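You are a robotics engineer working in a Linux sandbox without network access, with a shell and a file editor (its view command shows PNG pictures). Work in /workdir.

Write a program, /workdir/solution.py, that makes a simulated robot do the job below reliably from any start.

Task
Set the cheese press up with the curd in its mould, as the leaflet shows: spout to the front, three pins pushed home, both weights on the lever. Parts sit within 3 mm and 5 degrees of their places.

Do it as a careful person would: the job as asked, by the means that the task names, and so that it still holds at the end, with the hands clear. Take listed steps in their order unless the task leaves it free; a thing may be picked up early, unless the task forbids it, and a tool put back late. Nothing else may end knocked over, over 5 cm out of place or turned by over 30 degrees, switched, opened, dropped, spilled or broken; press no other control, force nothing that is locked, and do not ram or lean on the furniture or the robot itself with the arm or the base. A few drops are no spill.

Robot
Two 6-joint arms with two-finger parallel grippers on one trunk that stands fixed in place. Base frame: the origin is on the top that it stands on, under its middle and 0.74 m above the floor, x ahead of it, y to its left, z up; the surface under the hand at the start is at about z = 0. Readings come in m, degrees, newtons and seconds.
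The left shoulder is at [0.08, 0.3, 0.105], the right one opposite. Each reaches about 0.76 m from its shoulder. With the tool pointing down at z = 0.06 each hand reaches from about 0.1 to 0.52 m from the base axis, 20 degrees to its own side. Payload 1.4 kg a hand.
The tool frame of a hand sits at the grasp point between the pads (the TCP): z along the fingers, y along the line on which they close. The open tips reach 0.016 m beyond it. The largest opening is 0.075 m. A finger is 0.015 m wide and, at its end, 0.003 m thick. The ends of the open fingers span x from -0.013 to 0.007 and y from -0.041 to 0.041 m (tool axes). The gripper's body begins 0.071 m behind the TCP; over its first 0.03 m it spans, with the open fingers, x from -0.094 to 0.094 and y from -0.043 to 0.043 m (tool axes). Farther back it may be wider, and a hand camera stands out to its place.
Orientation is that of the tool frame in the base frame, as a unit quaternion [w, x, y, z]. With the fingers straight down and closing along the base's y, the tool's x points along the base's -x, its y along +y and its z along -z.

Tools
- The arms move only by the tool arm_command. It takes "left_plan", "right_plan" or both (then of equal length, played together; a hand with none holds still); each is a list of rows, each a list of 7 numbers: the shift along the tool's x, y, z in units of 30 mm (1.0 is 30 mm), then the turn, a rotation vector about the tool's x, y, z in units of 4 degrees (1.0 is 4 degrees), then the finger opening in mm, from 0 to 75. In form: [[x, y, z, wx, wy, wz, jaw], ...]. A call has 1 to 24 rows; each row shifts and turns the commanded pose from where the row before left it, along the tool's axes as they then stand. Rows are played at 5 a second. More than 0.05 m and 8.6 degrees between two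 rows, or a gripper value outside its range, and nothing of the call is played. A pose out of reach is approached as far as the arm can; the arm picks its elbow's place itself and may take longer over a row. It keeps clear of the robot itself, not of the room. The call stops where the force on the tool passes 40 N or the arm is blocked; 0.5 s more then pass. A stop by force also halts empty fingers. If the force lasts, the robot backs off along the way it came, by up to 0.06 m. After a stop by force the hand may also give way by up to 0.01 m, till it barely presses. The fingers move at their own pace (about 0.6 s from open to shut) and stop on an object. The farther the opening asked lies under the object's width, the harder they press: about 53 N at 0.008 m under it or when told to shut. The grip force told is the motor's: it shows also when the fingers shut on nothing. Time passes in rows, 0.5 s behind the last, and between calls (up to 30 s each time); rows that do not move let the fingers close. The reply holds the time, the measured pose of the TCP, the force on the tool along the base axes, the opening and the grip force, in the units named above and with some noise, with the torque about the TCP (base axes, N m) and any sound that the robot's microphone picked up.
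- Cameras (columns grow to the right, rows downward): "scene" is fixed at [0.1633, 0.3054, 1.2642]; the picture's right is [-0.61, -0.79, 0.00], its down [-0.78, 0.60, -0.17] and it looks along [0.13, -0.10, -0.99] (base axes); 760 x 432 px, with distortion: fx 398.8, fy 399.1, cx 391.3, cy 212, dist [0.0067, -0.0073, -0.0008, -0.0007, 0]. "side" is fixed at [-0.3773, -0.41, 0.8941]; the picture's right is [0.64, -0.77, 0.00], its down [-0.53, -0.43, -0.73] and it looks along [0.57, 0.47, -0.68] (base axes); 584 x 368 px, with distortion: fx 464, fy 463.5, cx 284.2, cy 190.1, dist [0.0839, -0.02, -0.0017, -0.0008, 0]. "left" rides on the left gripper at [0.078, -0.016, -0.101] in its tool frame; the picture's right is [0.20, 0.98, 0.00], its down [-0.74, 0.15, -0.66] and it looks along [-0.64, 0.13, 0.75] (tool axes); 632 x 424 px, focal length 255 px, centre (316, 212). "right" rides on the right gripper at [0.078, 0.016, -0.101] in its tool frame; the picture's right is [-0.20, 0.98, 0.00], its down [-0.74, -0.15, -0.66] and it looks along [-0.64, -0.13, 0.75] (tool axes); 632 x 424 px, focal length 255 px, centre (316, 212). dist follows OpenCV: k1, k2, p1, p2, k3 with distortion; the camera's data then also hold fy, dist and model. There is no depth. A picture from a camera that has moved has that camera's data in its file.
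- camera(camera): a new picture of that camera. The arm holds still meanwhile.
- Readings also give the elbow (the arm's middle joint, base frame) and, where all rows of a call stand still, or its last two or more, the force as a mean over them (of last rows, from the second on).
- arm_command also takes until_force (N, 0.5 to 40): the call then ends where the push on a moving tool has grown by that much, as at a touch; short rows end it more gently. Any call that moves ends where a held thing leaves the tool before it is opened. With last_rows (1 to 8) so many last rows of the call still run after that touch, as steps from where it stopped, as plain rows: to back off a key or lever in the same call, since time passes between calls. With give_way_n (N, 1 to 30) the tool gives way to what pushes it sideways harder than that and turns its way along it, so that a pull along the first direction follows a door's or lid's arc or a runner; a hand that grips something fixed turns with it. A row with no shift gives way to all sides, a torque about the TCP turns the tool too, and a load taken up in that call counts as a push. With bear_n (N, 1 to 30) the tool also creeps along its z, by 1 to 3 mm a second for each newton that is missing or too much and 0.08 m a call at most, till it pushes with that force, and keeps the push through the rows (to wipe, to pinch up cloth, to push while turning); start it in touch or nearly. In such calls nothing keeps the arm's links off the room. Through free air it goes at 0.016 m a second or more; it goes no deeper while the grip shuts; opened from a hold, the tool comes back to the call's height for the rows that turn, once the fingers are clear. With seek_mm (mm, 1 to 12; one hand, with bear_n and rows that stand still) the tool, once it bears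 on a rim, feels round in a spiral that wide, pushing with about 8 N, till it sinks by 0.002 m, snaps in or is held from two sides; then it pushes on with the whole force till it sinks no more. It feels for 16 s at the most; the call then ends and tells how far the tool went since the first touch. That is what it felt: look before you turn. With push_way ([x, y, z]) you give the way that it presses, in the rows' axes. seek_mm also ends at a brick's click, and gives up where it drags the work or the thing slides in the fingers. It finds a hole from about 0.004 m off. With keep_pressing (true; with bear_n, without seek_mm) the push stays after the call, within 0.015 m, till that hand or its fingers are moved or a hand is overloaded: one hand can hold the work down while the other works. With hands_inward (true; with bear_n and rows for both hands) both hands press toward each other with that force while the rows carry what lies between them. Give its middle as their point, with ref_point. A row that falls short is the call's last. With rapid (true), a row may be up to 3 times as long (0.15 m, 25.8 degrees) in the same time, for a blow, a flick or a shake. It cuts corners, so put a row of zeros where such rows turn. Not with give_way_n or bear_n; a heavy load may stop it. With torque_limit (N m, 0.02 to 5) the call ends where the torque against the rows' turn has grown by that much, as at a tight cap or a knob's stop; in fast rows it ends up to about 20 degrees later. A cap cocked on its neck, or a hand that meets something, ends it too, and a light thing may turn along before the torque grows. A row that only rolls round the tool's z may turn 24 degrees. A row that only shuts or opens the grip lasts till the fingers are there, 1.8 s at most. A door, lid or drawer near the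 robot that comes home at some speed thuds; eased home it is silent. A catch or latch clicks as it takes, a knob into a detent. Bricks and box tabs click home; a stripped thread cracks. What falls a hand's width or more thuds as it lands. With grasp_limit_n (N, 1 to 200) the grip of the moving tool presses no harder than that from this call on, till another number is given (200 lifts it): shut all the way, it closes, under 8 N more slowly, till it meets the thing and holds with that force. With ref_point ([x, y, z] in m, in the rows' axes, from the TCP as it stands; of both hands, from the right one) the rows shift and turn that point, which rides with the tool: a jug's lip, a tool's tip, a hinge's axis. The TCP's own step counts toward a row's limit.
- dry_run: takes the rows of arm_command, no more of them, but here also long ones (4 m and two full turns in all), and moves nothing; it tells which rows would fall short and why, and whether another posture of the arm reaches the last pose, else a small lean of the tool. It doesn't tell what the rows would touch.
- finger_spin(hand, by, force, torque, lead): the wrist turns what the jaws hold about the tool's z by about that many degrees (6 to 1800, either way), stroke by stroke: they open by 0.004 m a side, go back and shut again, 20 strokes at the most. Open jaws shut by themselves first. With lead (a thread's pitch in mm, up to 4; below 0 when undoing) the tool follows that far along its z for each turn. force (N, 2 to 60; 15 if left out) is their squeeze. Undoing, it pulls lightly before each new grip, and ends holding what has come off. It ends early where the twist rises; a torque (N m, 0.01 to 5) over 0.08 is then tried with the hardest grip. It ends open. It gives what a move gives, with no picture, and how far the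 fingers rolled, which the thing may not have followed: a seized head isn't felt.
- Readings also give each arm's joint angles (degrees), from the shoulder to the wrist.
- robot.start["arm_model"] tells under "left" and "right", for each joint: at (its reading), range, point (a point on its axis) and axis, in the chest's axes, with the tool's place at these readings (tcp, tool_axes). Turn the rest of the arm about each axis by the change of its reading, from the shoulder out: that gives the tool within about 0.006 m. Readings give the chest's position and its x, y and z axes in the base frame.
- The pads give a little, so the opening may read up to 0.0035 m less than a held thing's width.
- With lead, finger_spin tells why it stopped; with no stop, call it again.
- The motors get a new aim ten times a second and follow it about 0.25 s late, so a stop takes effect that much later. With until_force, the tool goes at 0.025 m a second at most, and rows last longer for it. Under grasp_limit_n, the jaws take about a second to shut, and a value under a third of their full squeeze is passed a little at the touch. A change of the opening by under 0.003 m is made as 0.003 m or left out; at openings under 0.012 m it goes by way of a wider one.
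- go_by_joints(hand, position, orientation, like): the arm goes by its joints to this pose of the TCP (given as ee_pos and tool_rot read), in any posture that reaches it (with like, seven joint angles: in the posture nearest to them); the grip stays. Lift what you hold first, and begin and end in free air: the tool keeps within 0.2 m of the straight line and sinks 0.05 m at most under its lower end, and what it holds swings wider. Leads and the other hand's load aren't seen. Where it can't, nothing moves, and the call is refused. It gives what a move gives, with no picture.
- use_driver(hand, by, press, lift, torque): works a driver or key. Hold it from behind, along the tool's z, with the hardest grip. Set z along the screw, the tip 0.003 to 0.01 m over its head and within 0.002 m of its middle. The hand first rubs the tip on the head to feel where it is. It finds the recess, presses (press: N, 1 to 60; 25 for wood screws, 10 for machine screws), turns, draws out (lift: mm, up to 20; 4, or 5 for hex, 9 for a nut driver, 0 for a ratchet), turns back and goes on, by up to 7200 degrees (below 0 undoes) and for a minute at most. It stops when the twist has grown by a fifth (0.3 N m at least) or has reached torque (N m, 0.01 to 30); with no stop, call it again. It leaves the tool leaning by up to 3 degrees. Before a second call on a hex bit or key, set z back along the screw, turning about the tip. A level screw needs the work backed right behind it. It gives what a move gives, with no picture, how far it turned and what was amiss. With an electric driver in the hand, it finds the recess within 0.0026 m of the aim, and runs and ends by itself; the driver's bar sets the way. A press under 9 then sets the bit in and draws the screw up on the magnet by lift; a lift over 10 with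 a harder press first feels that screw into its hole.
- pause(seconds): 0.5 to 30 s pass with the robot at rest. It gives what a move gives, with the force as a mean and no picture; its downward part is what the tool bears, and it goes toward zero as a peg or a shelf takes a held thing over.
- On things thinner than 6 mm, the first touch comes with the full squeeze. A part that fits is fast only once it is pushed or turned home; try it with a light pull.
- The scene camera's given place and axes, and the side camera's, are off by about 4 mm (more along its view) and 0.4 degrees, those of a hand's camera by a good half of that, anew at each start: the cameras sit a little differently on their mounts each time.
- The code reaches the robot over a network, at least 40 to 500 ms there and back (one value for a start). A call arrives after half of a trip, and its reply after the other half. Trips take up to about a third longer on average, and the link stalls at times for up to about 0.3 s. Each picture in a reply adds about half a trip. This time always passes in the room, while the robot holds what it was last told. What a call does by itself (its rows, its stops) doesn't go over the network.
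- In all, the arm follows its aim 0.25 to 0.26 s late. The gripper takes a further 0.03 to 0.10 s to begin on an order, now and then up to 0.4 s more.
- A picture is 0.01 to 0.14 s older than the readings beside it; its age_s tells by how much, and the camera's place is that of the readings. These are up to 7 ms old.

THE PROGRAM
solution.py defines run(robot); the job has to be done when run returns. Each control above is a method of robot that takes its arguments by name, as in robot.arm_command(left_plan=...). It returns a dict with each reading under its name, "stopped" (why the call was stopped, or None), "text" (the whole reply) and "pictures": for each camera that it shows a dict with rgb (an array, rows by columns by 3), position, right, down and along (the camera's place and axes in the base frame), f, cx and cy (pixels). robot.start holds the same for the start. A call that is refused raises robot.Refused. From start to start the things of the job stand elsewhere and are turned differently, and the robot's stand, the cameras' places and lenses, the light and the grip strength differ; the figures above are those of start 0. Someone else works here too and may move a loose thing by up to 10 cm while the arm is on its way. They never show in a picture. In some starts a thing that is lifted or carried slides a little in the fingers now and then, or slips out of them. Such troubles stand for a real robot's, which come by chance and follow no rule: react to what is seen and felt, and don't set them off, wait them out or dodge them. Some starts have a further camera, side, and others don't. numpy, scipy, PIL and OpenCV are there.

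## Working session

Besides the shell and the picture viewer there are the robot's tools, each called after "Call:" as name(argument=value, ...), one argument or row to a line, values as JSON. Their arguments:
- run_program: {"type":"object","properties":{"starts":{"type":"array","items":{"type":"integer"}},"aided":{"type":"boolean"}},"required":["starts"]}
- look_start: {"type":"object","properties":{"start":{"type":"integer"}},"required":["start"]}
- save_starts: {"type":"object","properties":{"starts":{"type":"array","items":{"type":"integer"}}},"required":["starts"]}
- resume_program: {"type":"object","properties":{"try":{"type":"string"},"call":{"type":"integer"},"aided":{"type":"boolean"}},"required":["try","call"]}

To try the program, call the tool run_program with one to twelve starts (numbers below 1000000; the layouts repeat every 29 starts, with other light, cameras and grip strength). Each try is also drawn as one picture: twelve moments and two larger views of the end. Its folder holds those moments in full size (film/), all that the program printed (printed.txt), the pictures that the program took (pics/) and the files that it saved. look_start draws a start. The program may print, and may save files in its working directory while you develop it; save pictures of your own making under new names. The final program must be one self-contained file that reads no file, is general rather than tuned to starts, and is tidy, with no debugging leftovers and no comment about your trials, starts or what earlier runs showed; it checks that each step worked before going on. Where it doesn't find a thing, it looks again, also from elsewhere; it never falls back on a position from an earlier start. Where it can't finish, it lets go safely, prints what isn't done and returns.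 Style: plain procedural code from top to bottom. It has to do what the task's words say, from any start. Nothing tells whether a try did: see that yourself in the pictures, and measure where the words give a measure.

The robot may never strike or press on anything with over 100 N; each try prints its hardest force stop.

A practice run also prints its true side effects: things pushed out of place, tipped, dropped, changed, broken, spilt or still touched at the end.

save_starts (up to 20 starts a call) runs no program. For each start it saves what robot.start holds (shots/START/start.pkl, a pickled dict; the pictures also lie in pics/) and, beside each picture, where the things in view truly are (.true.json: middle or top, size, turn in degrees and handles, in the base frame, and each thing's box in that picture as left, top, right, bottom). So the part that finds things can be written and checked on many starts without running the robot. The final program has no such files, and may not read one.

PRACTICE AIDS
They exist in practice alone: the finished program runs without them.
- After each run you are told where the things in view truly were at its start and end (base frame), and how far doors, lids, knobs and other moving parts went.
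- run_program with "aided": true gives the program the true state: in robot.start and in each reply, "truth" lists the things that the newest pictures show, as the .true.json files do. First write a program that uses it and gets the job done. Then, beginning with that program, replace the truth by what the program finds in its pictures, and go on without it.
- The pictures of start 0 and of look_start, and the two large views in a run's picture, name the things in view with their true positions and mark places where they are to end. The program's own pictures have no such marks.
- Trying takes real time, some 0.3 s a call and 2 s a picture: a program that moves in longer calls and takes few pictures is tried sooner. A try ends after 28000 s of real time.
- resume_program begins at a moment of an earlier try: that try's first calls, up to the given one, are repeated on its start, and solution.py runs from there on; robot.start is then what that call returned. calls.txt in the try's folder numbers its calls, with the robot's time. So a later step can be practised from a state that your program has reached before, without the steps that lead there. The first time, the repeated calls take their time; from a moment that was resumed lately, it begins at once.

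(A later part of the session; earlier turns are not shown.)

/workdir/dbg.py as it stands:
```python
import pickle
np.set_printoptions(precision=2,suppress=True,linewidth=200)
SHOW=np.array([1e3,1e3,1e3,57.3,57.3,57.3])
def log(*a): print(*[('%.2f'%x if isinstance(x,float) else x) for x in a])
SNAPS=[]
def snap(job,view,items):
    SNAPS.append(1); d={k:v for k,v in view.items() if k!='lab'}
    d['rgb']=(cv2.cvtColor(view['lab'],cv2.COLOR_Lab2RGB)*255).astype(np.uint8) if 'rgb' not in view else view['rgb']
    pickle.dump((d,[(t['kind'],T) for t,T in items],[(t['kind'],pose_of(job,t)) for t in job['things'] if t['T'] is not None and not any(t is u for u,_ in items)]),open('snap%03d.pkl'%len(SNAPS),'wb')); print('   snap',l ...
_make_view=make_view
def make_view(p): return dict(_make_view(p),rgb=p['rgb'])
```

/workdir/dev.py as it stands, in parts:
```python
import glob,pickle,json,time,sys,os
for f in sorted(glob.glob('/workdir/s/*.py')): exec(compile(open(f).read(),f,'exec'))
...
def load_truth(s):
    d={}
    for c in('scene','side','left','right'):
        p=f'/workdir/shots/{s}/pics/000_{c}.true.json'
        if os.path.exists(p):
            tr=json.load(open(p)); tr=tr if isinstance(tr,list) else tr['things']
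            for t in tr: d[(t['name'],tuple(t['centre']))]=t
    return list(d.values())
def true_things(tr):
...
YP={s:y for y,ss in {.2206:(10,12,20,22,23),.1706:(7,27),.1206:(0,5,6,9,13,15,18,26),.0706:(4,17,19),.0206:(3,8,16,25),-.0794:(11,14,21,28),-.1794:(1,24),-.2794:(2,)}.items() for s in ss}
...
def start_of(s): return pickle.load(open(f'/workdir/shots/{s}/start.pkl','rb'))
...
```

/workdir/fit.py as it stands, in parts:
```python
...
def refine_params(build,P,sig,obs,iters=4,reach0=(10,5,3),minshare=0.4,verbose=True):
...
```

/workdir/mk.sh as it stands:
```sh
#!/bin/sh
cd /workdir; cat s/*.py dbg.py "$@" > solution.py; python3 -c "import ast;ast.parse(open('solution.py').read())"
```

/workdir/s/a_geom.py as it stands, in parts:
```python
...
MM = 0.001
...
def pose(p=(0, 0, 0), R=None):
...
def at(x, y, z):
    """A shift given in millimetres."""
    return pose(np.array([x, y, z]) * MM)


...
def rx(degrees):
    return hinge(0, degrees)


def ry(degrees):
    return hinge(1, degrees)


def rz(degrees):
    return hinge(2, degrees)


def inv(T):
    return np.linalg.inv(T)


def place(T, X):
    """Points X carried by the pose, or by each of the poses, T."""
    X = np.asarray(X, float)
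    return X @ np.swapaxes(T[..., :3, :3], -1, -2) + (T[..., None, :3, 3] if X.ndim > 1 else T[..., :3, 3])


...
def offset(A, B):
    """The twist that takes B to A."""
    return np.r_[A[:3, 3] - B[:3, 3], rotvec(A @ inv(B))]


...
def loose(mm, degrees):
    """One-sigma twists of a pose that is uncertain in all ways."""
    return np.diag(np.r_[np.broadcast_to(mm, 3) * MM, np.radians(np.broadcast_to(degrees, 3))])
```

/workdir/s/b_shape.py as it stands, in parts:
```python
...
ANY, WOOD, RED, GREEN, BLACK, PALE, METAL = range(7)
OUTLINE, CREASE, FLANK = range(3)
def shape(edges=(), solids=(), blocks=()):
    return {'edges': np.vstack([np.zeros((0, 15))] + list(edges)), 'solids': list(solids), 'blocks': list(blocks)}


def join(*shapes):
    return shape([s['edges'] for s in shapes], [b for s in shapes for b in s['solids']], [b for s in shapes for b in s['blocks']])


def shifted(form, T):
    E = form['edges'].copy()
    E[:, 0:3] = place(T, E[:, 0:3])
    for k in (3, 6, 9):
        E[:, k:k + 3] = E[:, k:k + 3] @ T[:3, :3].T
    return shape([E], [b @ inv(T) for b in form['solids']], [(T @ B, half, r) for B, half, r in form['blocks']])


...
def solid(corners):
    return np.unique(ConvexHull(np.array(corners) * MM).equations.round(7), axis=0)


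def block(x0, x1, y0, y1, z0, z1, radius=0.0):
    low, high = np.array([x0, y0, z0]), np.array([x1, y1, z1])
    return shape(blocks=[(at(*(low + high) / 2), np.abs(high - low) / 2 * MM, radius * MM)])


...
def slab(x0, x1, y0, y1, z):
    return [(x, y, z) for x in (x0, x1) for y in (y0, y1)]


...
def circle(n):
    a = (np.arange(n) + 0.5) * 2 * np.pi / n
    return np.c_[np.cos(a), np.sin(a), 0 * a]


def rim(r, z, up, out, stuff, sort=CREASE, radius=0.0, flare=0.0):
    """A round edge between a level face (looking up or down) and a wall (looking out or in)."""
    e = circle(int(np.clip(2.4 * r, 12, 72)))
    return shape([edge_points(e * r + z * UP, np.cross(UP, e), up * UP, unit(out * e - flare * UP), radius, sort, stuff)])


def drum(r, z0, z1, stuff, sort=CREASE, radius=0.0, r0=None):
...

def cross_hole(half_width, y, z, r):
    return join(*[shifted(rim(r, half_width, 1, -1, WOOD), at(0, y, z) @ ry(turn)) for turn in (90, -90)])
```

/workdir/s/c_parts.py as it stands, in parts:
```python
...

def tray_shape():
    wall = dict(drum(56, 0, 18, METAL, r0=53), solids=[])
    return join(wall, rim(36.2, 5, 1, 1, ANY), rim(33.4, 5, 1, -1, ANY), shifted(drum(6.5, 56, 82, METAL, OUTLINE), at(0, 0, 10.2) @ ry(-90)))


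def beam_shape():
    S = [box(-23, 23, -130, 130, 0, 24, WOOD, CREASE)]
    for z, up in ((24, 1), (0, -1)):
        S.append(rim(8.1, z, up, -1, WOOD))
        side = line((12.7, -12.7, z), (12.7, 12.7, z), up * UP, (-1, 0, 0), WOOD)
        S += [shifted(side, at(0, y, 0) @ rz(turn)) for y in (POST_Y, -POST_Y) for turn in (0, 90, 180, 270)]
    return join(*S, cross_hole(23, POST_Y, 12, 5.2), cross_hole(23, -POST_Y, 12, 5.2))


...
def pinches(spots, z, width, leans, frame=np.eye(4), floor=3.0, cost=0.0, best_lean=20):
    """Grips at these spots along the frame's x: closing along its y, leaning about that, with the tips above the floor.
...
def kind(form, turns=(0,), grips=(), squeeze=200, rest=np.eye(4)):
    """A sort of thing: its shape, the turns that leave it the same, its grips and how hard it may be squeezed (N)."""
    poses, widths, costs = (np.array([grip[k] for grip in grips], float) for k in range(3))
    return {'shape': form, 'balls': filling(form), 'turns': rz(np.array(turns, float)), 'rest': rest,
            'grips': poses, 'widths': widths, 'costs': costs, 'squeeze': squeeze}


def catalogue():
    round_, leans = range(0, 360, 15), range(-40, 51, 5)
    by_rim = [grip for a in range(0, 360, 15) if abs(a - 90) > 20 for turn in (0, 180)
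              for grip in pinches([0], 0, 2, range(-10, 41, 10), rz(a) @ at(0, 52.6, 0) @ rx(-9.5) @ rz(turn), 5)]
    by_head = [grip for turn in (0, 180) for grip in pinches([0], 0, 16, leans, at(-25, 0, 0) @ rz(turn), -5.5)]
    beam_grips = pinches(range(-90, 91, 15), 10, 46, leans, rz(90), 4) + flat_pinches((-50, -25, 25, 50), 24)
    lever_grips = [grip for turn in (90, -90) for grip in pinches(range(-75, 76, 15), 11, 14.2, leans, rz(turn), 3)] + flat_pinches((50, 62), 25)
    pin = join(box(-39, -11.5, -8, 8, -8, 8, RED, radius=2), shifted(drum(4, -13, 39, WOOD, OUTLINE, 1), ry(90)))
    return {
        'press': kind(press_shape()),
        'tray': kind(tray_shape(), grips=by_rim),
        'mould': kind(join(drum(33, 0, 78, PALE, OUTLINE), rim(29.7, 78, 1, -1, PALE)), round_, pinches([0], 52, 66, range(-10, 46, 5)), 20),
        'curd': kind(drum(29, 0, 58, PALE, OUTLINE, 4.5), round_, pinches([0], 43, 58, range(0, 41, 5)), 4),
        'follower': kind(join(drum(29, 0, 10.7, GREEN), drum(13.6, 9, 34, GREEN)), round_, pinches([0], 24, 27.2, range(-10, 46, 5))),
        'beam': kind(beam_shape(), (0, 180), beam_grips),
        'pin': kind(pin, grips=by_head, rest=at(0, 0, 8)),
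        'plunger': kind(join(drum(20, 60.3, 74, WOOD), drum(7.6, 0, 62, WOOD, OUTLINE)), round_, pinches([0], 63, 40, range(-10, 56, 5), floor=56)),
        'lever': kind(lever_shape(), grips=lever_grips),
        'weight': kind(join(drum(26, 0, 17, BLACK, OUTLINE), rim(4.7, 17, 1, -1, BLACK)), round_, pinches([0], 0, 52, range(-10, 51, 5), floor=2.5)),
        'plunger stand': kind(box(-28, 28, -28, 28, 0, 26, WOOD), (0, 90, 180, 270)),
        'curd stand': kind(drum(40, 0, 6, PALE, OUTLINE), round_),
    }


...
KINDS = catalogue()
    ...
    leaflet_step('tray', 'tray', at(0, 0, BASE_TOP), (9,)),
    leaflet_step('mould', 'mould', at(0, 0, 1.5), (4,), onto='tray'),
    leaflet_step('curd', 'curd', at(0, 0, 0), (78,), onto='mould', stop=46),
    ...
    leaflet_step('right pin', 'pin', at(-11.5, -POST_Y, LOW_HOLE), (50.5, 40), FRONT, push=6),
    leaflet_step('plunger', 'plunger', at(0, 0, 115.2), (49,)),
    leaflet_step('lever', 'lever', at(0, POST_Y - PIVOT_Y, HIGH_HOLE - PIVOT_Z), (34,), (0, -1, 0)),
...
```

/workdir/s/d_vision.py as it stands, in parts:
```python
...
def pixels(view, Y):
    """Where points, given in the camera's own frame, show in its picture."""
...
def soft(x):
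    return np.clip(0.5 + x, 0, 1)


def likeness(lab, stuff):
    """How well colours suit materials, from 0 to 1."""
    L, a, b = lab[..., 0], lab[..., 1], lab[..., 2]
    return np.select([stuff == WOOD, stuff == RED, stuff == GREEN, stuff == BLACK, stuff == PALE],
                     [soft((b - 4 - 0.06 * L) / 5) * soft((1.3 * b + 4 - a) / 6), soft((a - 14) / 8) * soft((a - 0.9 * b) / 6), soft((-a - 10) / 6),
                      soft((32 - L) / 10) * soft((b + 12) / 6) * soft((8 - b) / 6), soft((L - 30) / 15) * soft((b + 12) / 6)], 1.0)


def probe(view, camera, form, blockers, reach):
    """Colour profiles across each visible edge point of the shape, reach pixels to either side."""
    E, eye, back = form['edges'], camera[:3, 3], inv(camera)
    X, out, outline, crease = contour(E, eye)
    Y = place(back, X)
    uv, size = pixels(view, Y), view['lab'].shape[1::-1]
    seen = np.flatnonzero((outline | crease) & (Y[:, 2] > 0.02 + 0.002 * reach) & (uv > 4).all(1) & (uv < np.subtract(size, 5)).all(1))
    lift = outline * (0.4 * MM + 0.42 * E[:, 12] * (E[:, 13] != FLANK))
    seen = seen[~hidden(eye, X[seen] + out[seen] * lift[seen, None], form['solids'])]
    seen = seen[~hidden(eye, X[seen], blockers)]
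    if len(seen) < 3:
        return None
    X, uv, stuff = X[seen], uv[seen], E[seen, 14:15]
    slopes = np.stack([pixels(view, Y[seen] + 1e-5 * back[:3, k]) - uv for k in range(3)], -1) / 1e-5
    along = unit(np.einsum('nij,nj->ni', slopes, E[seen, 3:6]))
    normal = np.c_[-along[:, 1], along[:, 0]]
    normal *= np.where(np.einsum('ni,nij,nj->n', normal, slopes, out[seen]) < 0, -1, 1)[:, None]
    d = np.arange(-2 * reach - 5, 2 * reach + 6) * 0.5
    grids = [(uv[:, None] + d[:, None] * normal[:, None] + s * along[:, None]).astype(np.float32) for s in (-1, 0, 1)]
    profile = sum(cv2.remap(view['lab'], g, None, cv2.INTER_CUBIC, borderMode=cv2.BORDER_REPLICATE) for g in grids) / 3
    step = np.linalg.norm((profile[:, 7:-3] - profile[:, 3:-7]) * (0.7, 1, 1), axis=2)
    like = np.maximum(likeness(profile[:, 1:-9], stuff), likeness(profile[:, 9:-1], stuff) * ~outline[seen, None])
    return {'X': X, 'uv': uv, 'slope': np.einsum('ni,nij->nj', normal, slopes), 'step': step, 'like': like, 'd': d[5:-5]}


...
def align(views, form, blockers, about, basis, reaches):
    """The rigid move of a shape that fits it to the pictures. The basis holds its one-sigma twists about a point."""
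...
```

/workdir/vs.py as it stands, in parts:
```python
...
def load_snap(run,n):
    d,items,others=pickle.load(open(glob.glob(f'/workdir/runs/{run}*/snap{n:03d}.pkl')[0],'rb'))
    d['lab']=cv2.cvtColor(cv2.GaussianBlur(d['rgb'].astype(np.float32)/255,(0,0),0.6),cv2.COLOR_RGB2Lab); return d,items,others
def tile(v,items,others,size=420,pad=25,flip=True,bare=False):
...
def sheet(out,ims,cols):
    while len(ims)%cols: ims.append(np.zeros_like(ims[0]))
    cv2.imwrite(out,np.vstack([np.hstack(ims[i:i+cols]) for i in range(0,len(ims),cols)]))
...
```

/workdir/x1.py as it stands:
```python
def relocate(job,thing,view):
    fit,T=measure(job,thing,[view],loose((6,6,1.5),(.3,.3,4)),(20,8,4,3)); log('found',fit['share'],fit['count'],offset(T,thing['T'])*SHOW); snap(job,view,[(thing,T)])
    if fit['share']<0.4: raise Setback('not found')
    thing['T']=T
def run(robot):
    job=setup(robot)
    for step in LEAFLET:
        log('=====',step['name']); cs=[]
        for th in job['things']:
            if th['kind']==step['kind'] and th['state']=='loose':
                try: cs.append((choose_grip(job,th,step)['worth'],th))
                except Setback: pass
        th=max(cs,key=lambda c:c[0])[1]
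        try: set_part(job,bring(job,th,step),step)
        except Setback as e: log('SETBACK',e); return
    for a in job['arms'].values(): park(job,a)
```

```bash
cd /workdir; export OMP_NUM_THREADS=1; cat > c1.py <<'EOF'
exec(open('dev.py').read())
rows=[]
for s in range(0,49):
    if not os.path.exists(f'shots/{s}/start.pkl'): continue
    st=start_of(s); row=[]
    for c in ('scene','side','left','right'):
        row.append(cv2.resize(st['pictures'][c]['rgb'],(76,48),interpolation=cv2.INTER_AREA) if c in st['pictures'] else np.zeros((48,76,3),np.uint8))
    rows.append(np.hstack(row))
while len(rows)%4: rows.append(rows[0]*0)
cv2.imwrite('v/a.png',np.vstack([np.hstack(rows[i:i+4]) for i in range(0,len(rows),4)])[...,::-1])
print([ (t['name'],t.get('size')) for t in load_truth(8)])
EOF
python3 c1.py
```

```text
[('steel whey tray', [0.112, 0.138, 0.018]), ('white cheese mould', [0.066, 0.066, 0.078]), ('fresh curd', [0.058, 0.058, 0.058]), ('green follower', [0.058, 0.058, 0.034]), ('oak cross beam', [0.26, 0.046, 0.024]), ('red press pin', [0.016, 0.078, 0.016]), ('red press pin', [0.016, 0.078, 0.016]), ('red press pin', [0.016, 0.078, 0.016]), ('beech plunger', [0.04, 0.04, 0.074]), ('ash lever', [0.272, 0.024, 0.055]), ('iron press weight', [0.052, 0.052, 0.017]), ('iron press weight', [0.052, 0.052, 0.017]), ('curd stand', [0.08, 0.08, 0.006]), ('cheese press leaflet', [0.42, 0.193, 0.265]), ('plunger stand', [0.056, 0.056, 0.026])]
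```

View /workdir/v/a.png

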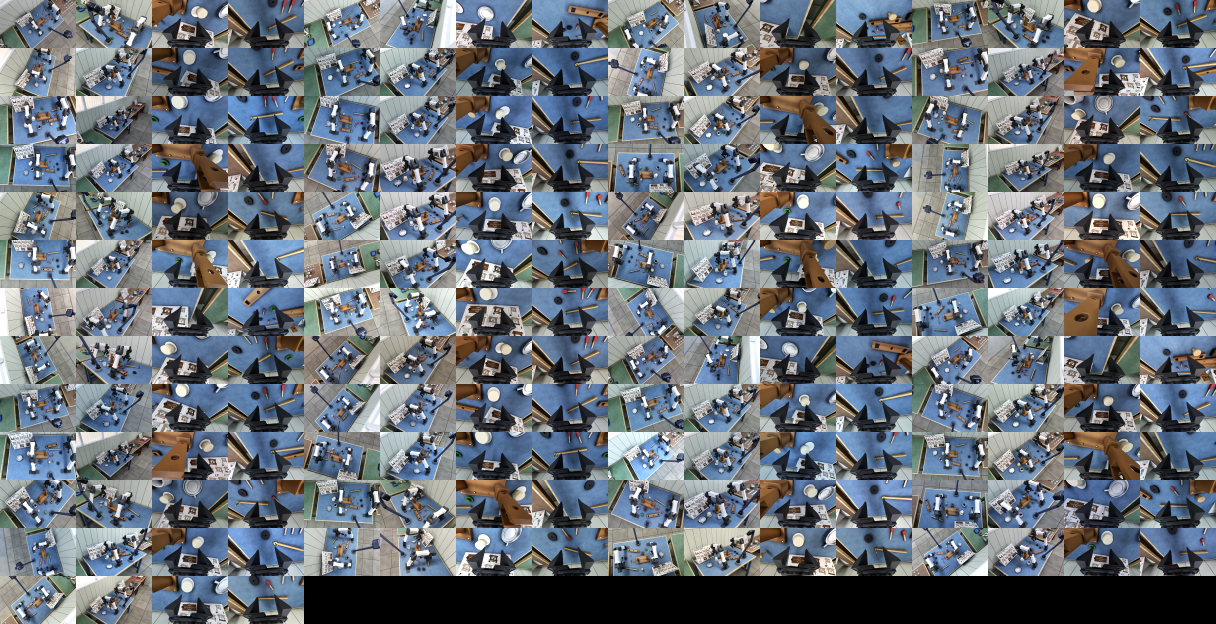

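```bash
cd /workdir; export OMP_NUM_THREADS=1; cat > c2.py <<'EOF'
exec(open('dev.py').read())
def table_colour(rgb):
    P=rgb[::3,::3].reshape(-1,3).astype(np.float32)+1; L=np.log(P)
    m=(L[:,2]-L[:,0]>0.3)&(L[:,2]-L[:,1]>0.12)&(P[:,2]>60)&(P[:,2]<250)&(L[:,1]>L[:,0])
    if m.mean()<0.03: return None
    return np.exp(np.r_[np.median(L[m,0]-L[m,1]),0,np.median(L[m,2]-L[m,1])]+np.median(L[m,1]))
SPOT={'tray':[(0,0,3),(10,0,3),(0,10,3)],'curd':[(0,0,58),(8,0,58)],'follower':[(0,0,34),(21,0,10.7),(-21,0,10.7)],'beam':[(0,50,24),(0,-50,24)],'pin':[(-25,0,8)],'plunger':[(0,0,74)],'lever':[(0,80,25),(0,60,25)],'weight':[(15,0,17),(-15,0,17)],'mould':[(-33,0,50),(-23,23,50),(-23,-23,50)],'press':[(-45,0,22),(45,0,22),(-45,-70,22)]}
D={}; TC={}
for s in range(49):
    st=start_of(s); th=true_things(load_truth(s))+[{'kind':'press','T':pose((0.358,YP[s%29],0))}]
    for c in ('scene','side','left','right'):
        rgb=st['pictures'][c]['rgb']; tc=table_colour(rgb)
        if tc is None: continue
        TC.setdefault(c,[]).append(tc)
        if c not in('scene','side'): continue
        v=make_view(st['pictures'][c])
        for t in th:
            if t['kind'] not in SPOT or (t['kind']=='mould')!=(c=='side'): continue
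            T=t['T'] if t['kind']!='mould' else pose(t['T'][:3,3])
            uv=np.rint(pixels(v,place(inv(v['T'])@T,np.array(SPOT[t['kind']])*MM))).astype(int)
            if (uv<0).any() or (uv>=rgb.shape[1::-1]).any(): continue
            col=np.median(rgb[uv[:,1],uv[:,0]],0); D.setdefault(t['kind'],[]).append((col,col/tc*(82,112,158)))
lab=lambda X: cv2.cvtColor((np.array(X)[None]/255).astype(np.float32).clip(0,1),cv2.COLOR_RGB2Lab)[0]
for c,X in TC.items(): X=np.array(X); print(c,len(X),np.percentile(X,[0,50,100],0).round().tolist(),np.log(X[:,[0,2]]/X[:,1:2]).std(0))
for k,X in D.items():
    X=np.array(X); print(k,len(X),'raw',np.percentile(lab(X[:,0]),[12,50,88],0).T.round().astype(int).tolist(),'wb',np.percentile(lab(X[:,1]),[12,50,88],0).T.round().astype(int).tolist())
EOF
python3 c2.py
```

```text
scene 49 [[75.0, 95.0, 126.0], [94.0, 124.0, 166.0], [125.0, 159.0, 201.0]] [0.04 0.04]
side 49 [[62.0, 85.0, 123.0], [88.0, 118.0, 159.0], [119.0, 153.0, 198.0]] [0.04 0.04]
left 49 [[61.0, 81.0, 103.0], [81.0, 107.0, 144.0], [109.0, 141.0, 183.0]] [0.04 0.04]
right 49 [[69.0, 93.0, 131.0], [90.0, 120.0, 161.0], [122.0, 155.0, 198.0]] [0.04 0.04]
tray 49 raw [[75, 83, 94], [-2, 0, 1], [-9, -4, -1]] wb [[67, 76, 87], [-1, 1, 2], [-16, -12, -8]]
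curd 49 raw [[41, 90, 98], [-4, -2, 0], [0, 7, 11]] wb [[42, 81, 90], [-3, -2, 0], [-7, 0, 5]]
follower 49 raw [[36, 49, 62], [-28, -22, -17], [6, 14, 19]] wb [[34, 44, 57], [-25, -21, -15], [1, 10, 15]]
beam 49 raw [[49, 59, 71], [8, 10, 14], [20, 24, 28]] wb [[43, 54, 64], [6, 9, 10], [12, 19, 23]]
pin 147 raw [[29, 43, 55], [14, 38, 46], [-5, 17, 25]] wb [[26, 39, 47], [12, 33, 41], [-10, 12, 19]]
plunger 49 raw [[70, 82, 91], [-1, 1, 3], [14, 20, 25]] wb [[66, 72, 81], [-1, 0, 2], [5, 13, 19]]
lever 49 raw [[37, 74, 86], [-1, 1, 4], [4, 24, 30]] wb [[36, 68, 74], [-1, 0, 2], [1, 18, 24]]
weight 98 raw [[9, 16, 24], [0, 1, 2], [-8, -6, -3]] wb [[8, 15, 21], [1, 1, 2], [-10, -7, -5]]
press 49 raw [[53, 58, 68], [7, 11, 14], [23, 29, 32]] wb [[49, 53, 58], [6, 9, 10], [17, 22, 26]]
mould 49 raw [[64, 76, 86], [-2, 0, 1], [-11, -7, -3]] wb [[63, 70, 77], [0, 1, 1], [-17, -12, -10]]
```

```bash
cd /workdir; export OMP_NUM_THREADS=1; cat > t6.py <<'EOF'
exec(open('vs.py').read().split("if __name__")[0])
ims=[]
for n in (1,2):
    v,it,ot=load_snap('009',n); im=tile(v,it,ot,900,pad=8,bare=True); ims.append(im[230:880] if n==1 else im[220:700])
cv2.imwrite('v/a.png',np.vstack(ims))
EOF
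python3 t6.py
```

```text
(no output)
```

View /workdir/v/a.png

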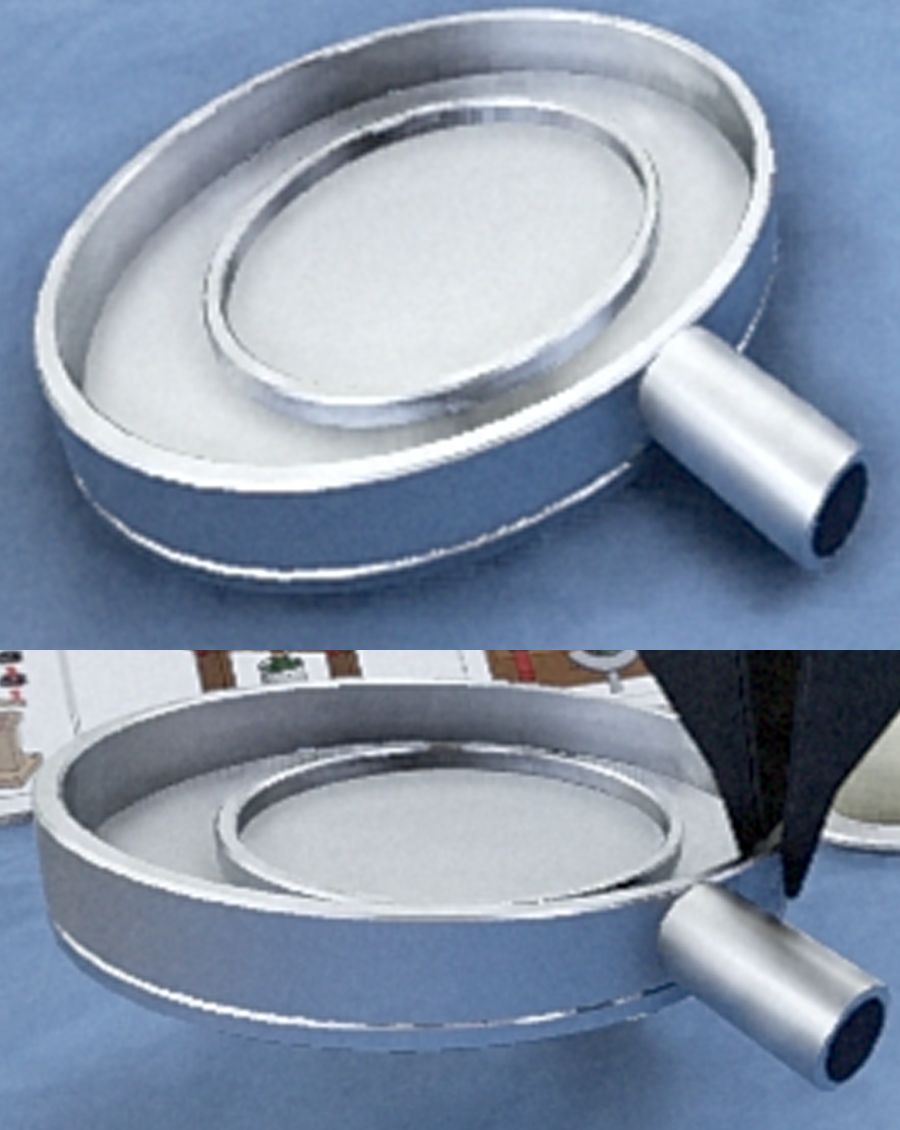

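```bash
cd /workdir; export OMP_NUM_THREADS=1; python3 - <<'EOF'
import re
p='s/d_vision.py'; t=open(p).read()
a=t.index('def likeness'); b=t.index('def probe')
t=t[:a]+'''def likeness(lab, stuff):
    """How well colours suit materials, from 0 to 1. Hues are taken relative to lightness, so that shade changes little."""
    L = lab[..., 0]
    red, yellow = lab[..., 1] / (L + 16), lab[..., 2] / (L + 16)
    return np.select([stuff == WOOD, stuff == RED, stuff == GREEN, stuff == BLACK, stuff == PALE],
                     [soft((yellow - 0.06) / 0.07) * soft((1.3 * yellow + 0.1 - red) / 0.12), soft((red - 0.25) / 0.15) * soft((red - 0.9 * yellow) / 0.12),
                      soft((-red - 0.15) / 0.1), soft((32 - L) / 10) * soft((lab[..., 2] + 14) / 6) * soft((8 - lab[..., 2]) / 6),
                      soft((L - 30) / 15) * soft((yellow + 0.27) / 0.08)], 1.0)


'''+t[b:]
open(p,'w').write(t)
p='s/b_shape.py'; t=open(p).read()
t=t.replace('''def cross_hole''','''def tube(inner, outer, z0, z1, stuff, sort=CREASE):
    half = 0.2 * outer + 0.6
    stave = solid(slab(inner, outer - 0.3, -half, half, z0) + slab(inner, outer - 0.3, -half, half, z1))
    return join(dict(drum(outer, z0, z1, stuff, sort), solids=[stave @ rz(turn) for turn in np.arange(16) * 22.5]), rim(inner, z1, 1, -1, stuff))


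def cross_hole''')
open(p,'w').write(t)
EOF
cat > g7.py <<'EOF'
exec(open('vs.py').read().split("if __name__")[0]); exec(open('fit.py').read())
def build(p,a):
    spout=join(drum(p['rs'],57,p['ls'],METAL,OUTLINE,1),rim(p['rb'],p['ls'],1,-1,BLACK))
    return join(tube(p['ri'],p['ro'],p['z0'],p['h'],METAL),rim(p['ri'],p['zf'],1,-1,METAL),rim(p['r1'],p['zr'],1,-1,METAL),rim(p['r2'],p['zr'],1,1,METAL),shifted(spout,at(0,0,p['zs'])@ry(-90)))
obs=[]
for n in (1,2,3,4,5):
    v,it,ot=load_snap('009',n); T=it[0][1]@(rz(6) if n==5 else np.eye(4))
    obs.append(dict(views=[v],T=T,basis=loose((2,2,0.5),(0.3,0.3,3)) if n in(1,5) else loose(2,2)))
P=dict(ro=56,ri=53,z0=2.5,h=18,zf=3,r1=34,r2=36.3,zr=7,rs=6.5,ls=82,rb=4.5,zs=10)
P=refine_params(build,P,{n:(0.05 if n in('ro','h') else 1.5) for n in P},obs,6,(10,5,3),0.3)
KINDS['tray']['shape']=build(P,0); print([round(o['share'],2) for o in obs])
sheet('v/a.png',[tile(o['views'][0],[('tray',o['fit'])],[],500,10) for o in (obs[0],obs[4])],2)
EOF
python3 g7.py
```

```text
0 share 0.63 used 5 / 5 rms 0.84
1 share 0.7 used 5 / 5 rms 0.8
2 share 0.78 used 5 / 5 rms 0.47
3 share 0.77 used 5 / 5 rms 0.44
4 share 0.79 used 5 / 5 rms 0.43
5 share 0.81 used 5 / 5 rms 0.42
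{'ro': '56.00+-0.05', 'ri': '52.76+-0.07', 'z0': '4.02+-0.09', 'h': '17.99+-0.05', 'zf': '4.54+-0.10', 'r1': '35.06+-0.07', 'r2': '35.44+-0.06', 'zr': '7.73+-0.07', 'rs': '6.78+-0.06', 'ls': '82.99+-0.19', 'rb': '5.73+-0.17', 'zs': '11.46+-0.26'}
[np.float64(0.87), np.float64(0.81), np.float64(0.76), np.float64(0.8), np.float64(0.84)]
```

View /workdir/v/a.png

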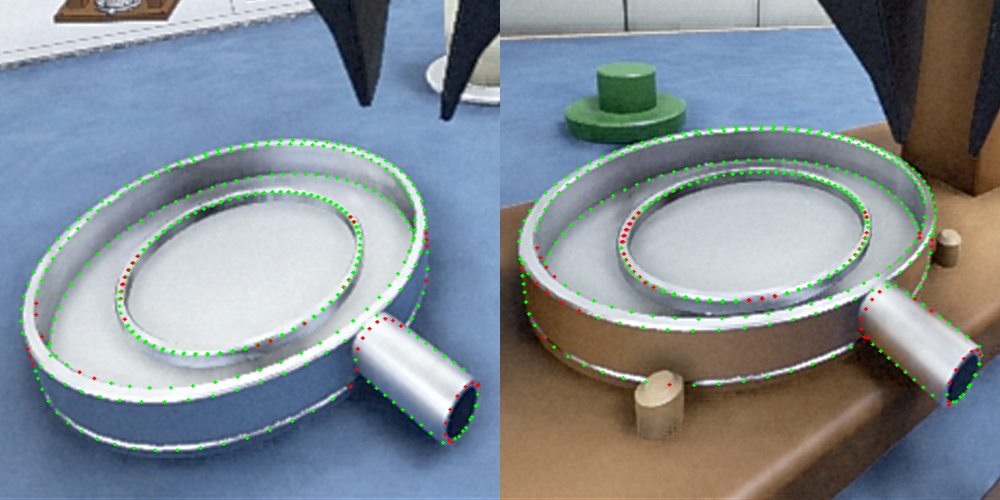

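```bash
cd /workdir; export OMP_NUM_THREADS=1; python3 - <<'EOF'
p='s/c_parts.py'; t=open(p).read()
a=t.index('def tray_shape'); b=t.index('def beam_shape')
t=t[:a]+'''def tray_shape():
    spout = join(drum(6.8, 58, 82.5, METAL, OUTLINE, 1), rim(5.3, 82.5, 1, -1, BLACK))
    return join(tube(52.8, 56, 3.6, 18, METAL), rim(52.8, 4.3, 1, -1, METAL), rim(35.1, 7.7, 1, -1, METAL),
                shifted(spout, at(0, 0, 11.2) @ ry(-90)), block(-56, 56, -56, 56, 0, 18, 56))


'''+t[b:]
t=t.replace("if abs(a - 90) > 20 for turn","if abs(a - 90) > 35 for turn").replace("pinches([0], 0, 2, range(-10, 41, 10), rz(a) @ at(0, 52.6, 0) @ rx(-9.5) @ rz(turn), 5)","pinches([0], 0, 3, range(-10, 41, 10), rz(a) @ at(0, 54.4, 0) @ rz(turn), 6.5)")
t=t.replace("kind(join(drum(33, 0, 78, PALE, OUTLINE), rim(29.7, 78, 1, -1, PALE)),","kind(tube(29.7, 33, 0, 78, PALE, OUTLINE),")
t=t.replace("at(0, 0, 1.5), (4,), onto='tray'","at(0, 0, 4), (4,), onto='tray'").replace("at(0, 0, 115.2)","at(0, 0, 118)")
open(p,'w').write(t)
p='dbg.py'; t=open(p).read()
t=t.replace("def log(*a): print(*[('%.2f'%x if isinstance(x,float) else x) for x in a])","""LOG=open('log.txt','w') if 'dev' not in globals().get('MODE','') else None
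def log(*a):
    s=' '.join(('%.2f'%x if isinstance(x,float) else '['+' '.join('%.1f'%y for y in x.ravel())+']' if isinstance(x,np.ndarray) else str(x)) for x in a)
    print(s,file=LOG,flush=True)""").replace("print('   snap',len(SNAPS))","log('   snap',len(SNAPS))")
open(p,'w').write(t)
p='dev.py'; t=open(p).read(); t=t.replace("import glob,","MODE='dev'\nimport glob,"); open(p,'w').write(t)
EOF
sed -i "s/except Setback as e: log('SETBACK',e); return/except Setback as e: log('SETBACK',e); print('SETBACK',e); return/" x1.py
cat > lg.sh <<'EOF'
#!/bin/sh
# lg.sh run [from-step] : compact log
cat /workdir/runs/$1*/log.txt | sed -n "/===== ${2:-}/,\$p" | tr '\n' '|' | sed 's/|   snap / #/g' | tr '|' '\n'
EOF
chmod +x lg.sh; ./mk.sh x0.py x1.py
```

```text
(no output)
```

Call:
run_program(
  starts=[8],
  aided=true,
)

```text
start 8: the program ran to its end; ended at 133 s after 70 calls; force stops 1, the hardest at 42 N; side effects: press mould is still touched; picture: runs/011_start8/film.png
truly, at the start (base frame, m): steel whey tray middle [0.252, 0.386, 0.009], turned -68.0 degrees; white cheese mould middle [0.167, 0.142, 0.039], turned -60.0 degrees; fresh curd middle [0.353, 0.233, 0.035], turned -77.0 degrees; green follower middle [0.532, 0.005, 0.017], turned 110.0 degrees; oak cross beam middle [0.245, -0.167, 0.012], turned -88.0 degrees; red press pin middle [0.329, -0.159, 0.008], turned -111.0 degrees; red press pin middle [0.355, -0.231, 0.008], turned -70.0 degrees; red press pin middle [0.337, -0.293, 0.008], turned -98.0 degrees; beech plunger middle [0.165, -0.104, 0.037], turned -118.0 degrees; ash lever middle [0.448, -0.316, 0.028], turned -87.0 degrees; iron press weight middle [0.204, -0.368, 0.009], turned -102.0 degrees;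 iron press weight middle [0.294, -0.43, 0.009], turned -133.0 degrees; curd stand middle [0.353, 0.233, 0.003], turned -77.0 degrees; cheese press leaflet middle [0.658, 0.382, 0.133], turned -89.0 degrees; plunger stand middle [0.233, 0.035, 0.013], turned -90.0 degrees
truly, at the end (base frame, m): steel whey tray middle [0.345, 0.02, 0.031], turned -88.0 degrees; white cheese mould middle [0.271, 0.063, 0.095], turned -54.0 degrees; fresh curd middle [0.353, 0.233, 0.035], turned -77.0 degrees; green follower middle [0.532, 0.005, 0.017], turned 110.0 degrees; oak cross beam middle [0.245, -0.167, 0.012], turned -88.0 degrees; red press pin middle [0.329, -0.159, 0.008], turned -111.0 degrees; red press pin middle [0.355, -0.231, 0.008], turned -70.0 degrees; red press pin middle [0.337, -0.293, 0.008], turned -98.0 degrees; beech plunger middle [0.165, -0.104, 0.037], turned -118.0 degrees; ash lever middle [0.448, -0.316, 0.028], turned -87.0 degrees; iron press weight middle [0.204, -0.368, 0.009], turned -102.0 degrees; iron press weight middle [0.294, -0.43, 0.009], turned -133.0 degrees; plunger stand middle [0.233, 0.035, 0.013], turned -90.0 degrees; curd stand middle [0.353, 0.233, 0.003], turned -77.0 degrees
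SETBACK the right arm was stopped: stopped in row 10 (right hand): the force on the tool passed its limit at 42 N (the readings are from after the stop); the commanded pose is now the measured one
```

```bash
cd /workdir; ./lg.sh 011; tail -5 runs/011_start8/calls.txt | cut -c1-200; python3 - <<'EOF'
import cv2
im=cv2.imread('/workdir/runs/011_start8/film.png'); print(im.shape)
import glob; print(sorted(glob.glob('/workdir/runs/011_start8/film/*')))
EOF
```

```text
===== tray
grip tray left 0.89 False 20.00 [53.5 -10.4 23.9]
found 0.79 212 [-6.6 4.6 1.1 -0.0 -0.5 -1.2] #1
near 0.70 393 [-0.4 -0.3 -0.6 -0.2 0.1 0.2]
shut 2.20 [-0.2 0.2 0.4 0.1 -0.1 0.2]
in hand 0.83 243 2.20 [-0.5 0.6 0.0 0.4 0.1 0.2] #2
sight left 0.51 73 5.83 [0.1 4.1 2.2 -0.4 -0.6 -0.0]
in hand 0.81 237 2.20 [0.1 0.1 0.1 0.4 0.2 -0.1] #3
sight left 0.58 86 5.85 [-0.9 3.1 2.2 -0.5 -0.5 -0.2]
in hand 0.81 236 2.20 [0.3 0.6 0.3 0.0 -0.0 -0.1] #4
entry [-0.5 -0.0 -0.9 0.1 0.0 -0.1]
feed 5.00 5.96 [0.0 -0.3 0.1 -0.1 -0.1 0.1] [0.2 -1.1 -0.1] None
feed -1.00 -0.24 [-0.2 -0.2 0.1 -0.1 -0.1 0.1] [0.8 -0.7 0.2] None
sight left 0.68 117 3.72 [-0.3 -0.2 0.2 0.0 -0.1 -0.2]
seated tray 0.72 213 [-0.9 -0.2 -1.0 -0.4 0.3 0.3] #5
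===== mould
grip mould right 1.00 False 25.00 [-3.3 -3.3 62.0]
found 0.98 190 [-1.4 -0.5 0.2 0.1 0.1 0.0] #6
near 0.75 291 [-0.0 0.3 -0.1 0.1 0.0 -0.0]
shut 65.40 [0.4 -0.1 1.8 -0.0 -0.1 -0.1]
in hand 0.86 166 65.40 [-2.1 -0.1 -0.6 0.3 0.1 -0.1] #7
SETBACK the right arm was stopped: stopped in row 10 (right hand): the force on the tool passed its limit at 42 N (the readings are from after the stop); the commanded pose is now the measured one
66 126.6 s arm_command
67 128.0 s arm_command
68 129.8 s arm_command
69 129.9 s camera
70 132.7 s arm_command
(1000, 1280, 3)
['/workdir/runs/011_start8/film/00_0s.png', '/workdir/runs/011_start8/film/01_11s.png', '/workdir/runs/011_start8/film/02_16s.png', '/workdir/runs/011_start8/film/03_33s.png', '/workdir/runs/011_start8/film/04_46s.png', '/workdir/runs/011_start8/film/05_63s.png', '/workdir/runs/011_start8/film/06_70s.png', '/workdir/runs/011_start8/film/07_82s.png', '/workdir/runs/011_start8/film/08_94s.png', '/workdir/runs/011_start8/film/09_114s.png', '/workdir/runs/011_start8/film/10_120s.png', '/workdir/runs/011_start8/film/11_133s.png']
```

```bash
cd /workdir; python3 - <<'EOF'
import cv2
im=cv2.imread('/workdir/runs/011_start8/film.png'); cv2.imwrite('v/a.png',im[-520:])
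EOF
export OMP_NUM_THREADS=1; python3 vs.py v/b.png 011 400 3 3 5 7
```

```text
(no output)
```

View /workdir/v/a.png

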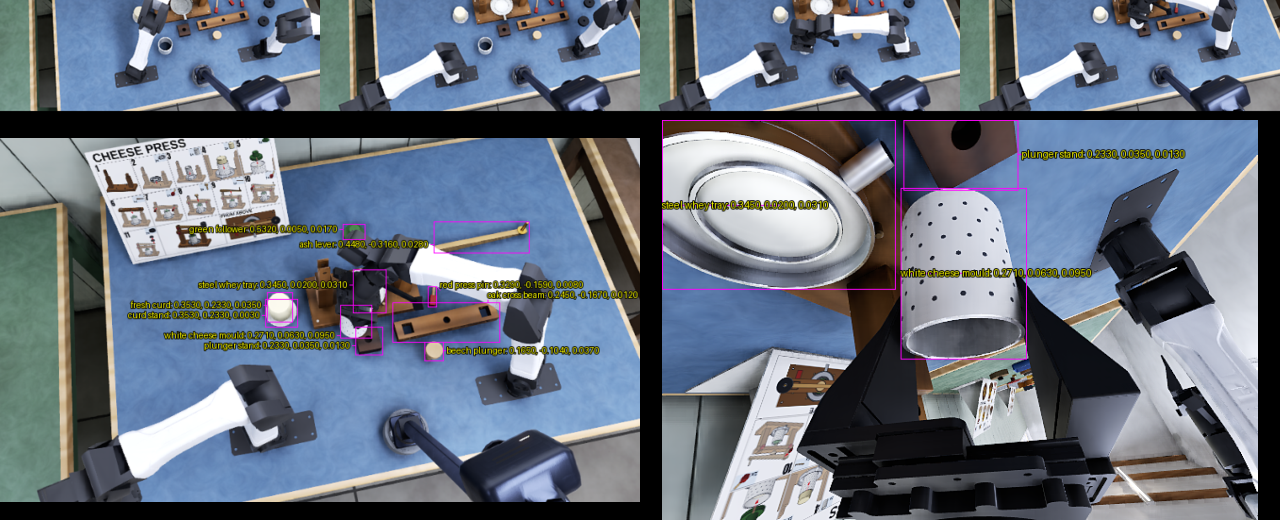

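View /workdir/v/b.png

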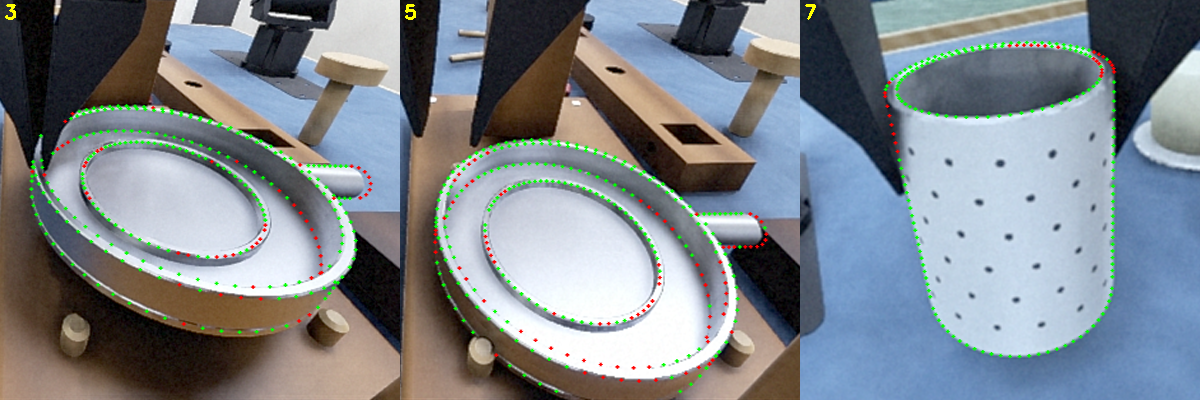

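```bash
cd /workdir; export OMP_NUM_THREADS=1; cat > t6.py <<'EOF'
exec(open('vs.py').read().split("if __name__")[0])
ims=[]
for n in (1,3,5):
    v,it,ot=load_snap('011',n); k,T=it[0]
    for b,r in ((loose(2,2),(12,5,3)),(loose(4,4),(20,8,4,3))):
        f=align([v],shifted(KINDS[k]['shape'],T),[],T[:3,3],b,r); print(n,f['share'],offset(f['move']@T,T)*SHOW,(f['move']@T)[:3,3])
    ims.append(tile(v,[(k,f['move']@T)],ot,420,10))
sheet('v/b.png',ims,3)
im=cv2.imread('runs/011_start8/film/11_133s.png'); print(im.shape); cv2.imwrite('v/a.png',cv2.resize(im[90:300,270:580],None,fx=3,fy=3,interpolation=cv2.INTER_CUBIC))
EOF
python3 t6.py; tail -3 runs/011_start8/log.txt | cut -c1-100; grep '^\[' runs/011_start8/log.txt
```

```text
1 0.8283582089552238 [-0.    0.03  0.13  0.07 -0.61  0.43] [0.26 0.4  0.  ]
1 0.8246268656716418 [ 0.    0.04  0.14  0.08 -0.62  0.45] [0.26 0.4  0.  ]
3 0.8109965635738832 [-0.01 -0.01 -0.01  0.    0.01 -0.02] [0.36 0.02 0.04]
3 0.8116438356164384 [ 0.    0.   -0.    0.01  0.01 -0.02] [0.36 0.02 0.04]
5 0.7181208053691275 [-0.03 -0.01 -0.04 -0.06 -0.03  0.07] [0.36 0.02 0.02]
5 0.714765100671141 [-0.04 -0.   -0.03 -0.06 -0.04  0.08] [0.36 0.02 0.02]
(400, 640, 3)
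in hand 0.86 166 65.40 [-2.1 -0.1 -0.6 0.3 0.1 -0.1]
   snap 7
SETBACK the right arm was stopped: stopped in row 10 (right hand): the force on the tool passed its 
[-0.7 0.5 0.6 2.3 -1.2 -1.7 10.4 4.9 -1.3 0.4 -0.6 -0.0 0.1 0.3 0.2 -0.5 0.2 0.1 0.2 0.0 -0.0]
[0.1 0.2 0.3 4.7 0.7 -1.9 22.3 1.8 -6.7 -0.5 -1.2 0.0 0.1 0.3 0.3 -0.2 0.2 0.1 -0.0 0.0 -0.0]
```

View /workdir/v/b.png

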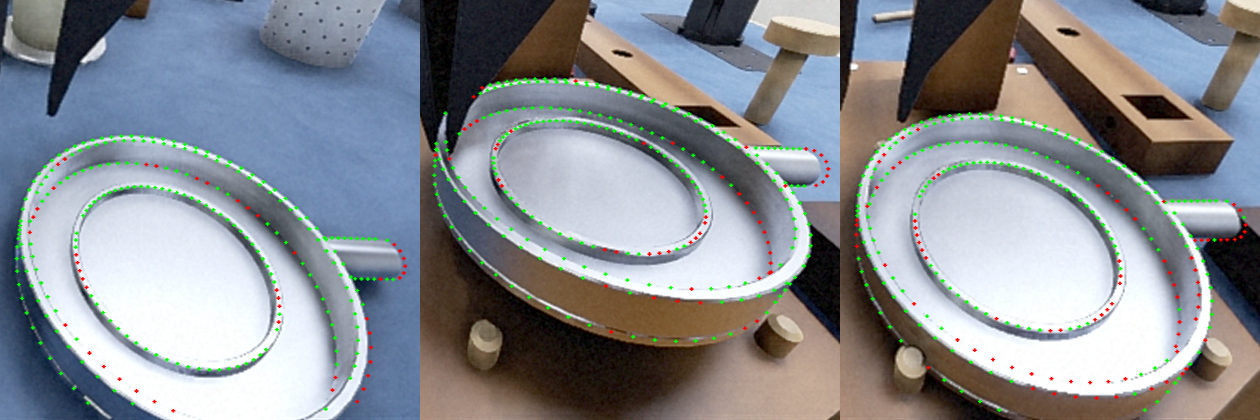

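View /workdir/v/a.png

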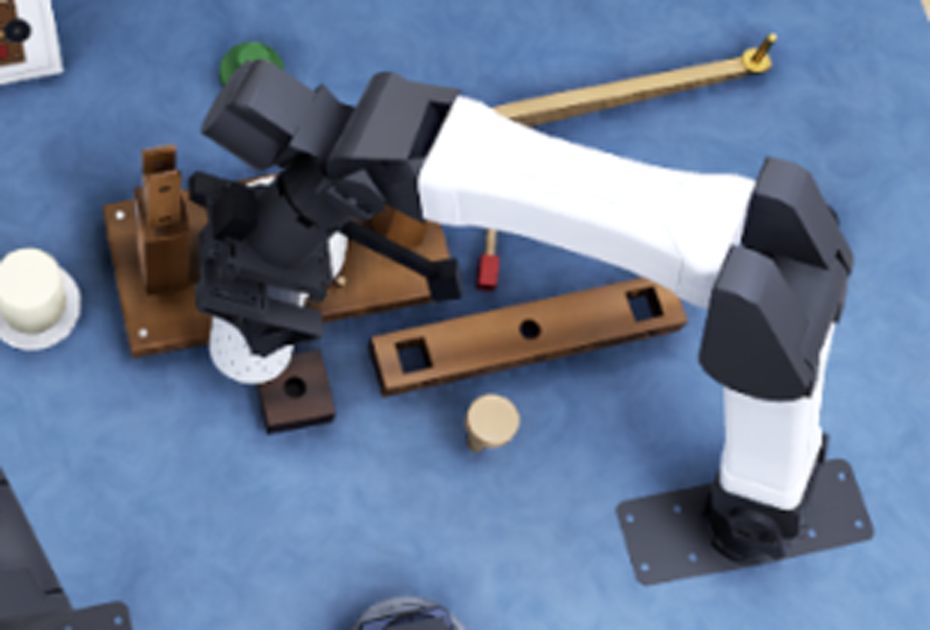

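```bash
cd /workdir; export OMP_NUM_THREADS=1; cat > g7.py <<'EOF'
exec(open('vs.py').read().split("if __name__")[0]); exec(open('fit.py').read())
v,it,ot=load_snap('011',3); T=it[0][1]
# rectify the picture onto planes of the tray
ims=[]
for run,n,z in (('011',3,18),('009',1,18),('011',5,18)):
    v,it,ot=load_snap(run,n); T=it[0][1]; g=np.linspace(-90,70,480); X=np.stack(np.meshgrid(g,np.linspace(-80,80,480)),-1); X=np.dstack([X,np.full((480,480),z)])*MM
    uv=pixels(v,place(inv(v['T'])@T,X.reshape(-1,3))).reshape(480,480,2).astype(np.float32); im=cv2.remap(v['rgb'][...,::-1].copy(),uv,None,cv2.INTER_CUBIC)
    for a in range(0,360,6):
        for r in(52.8,56): cv2.circle(im,(int((r*np.cos(a/57.3)+90)*3),int((r*np.sin(a/57.3)+80)*3)),1,(0,0,255),-1)
    ims.append(im); print(v['f'],v['c'],v['rgb'].shape,place(inv(T),v['T'][:3,3])*1e3)
sheet('v/a.png',ims,3)
EOF
python3 g7.py
cat >> dbg.py <<'EOF'
_route=route
def route(job,arm,goal):
    p=_route(job,arm,goal)
    if LOG: pickle.dump(({k:v for k,v in job.items() if k!='robot'},arm['hand'],goal,p),open('route.pkl','wb'))
    return p
EOF
```

```text
[255.1 255.1] [315.5 211.5] (424, 632, 3) [ 64.77 101.84  89.62]
[255.1 255.1] [315.5 211.5] (424, 632, 3) [-134.91   65.84  120.07]
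[255.1 255.1] [315.5 211.5] (424, 632, 3) [ 64.33 101.16 131.61]
```

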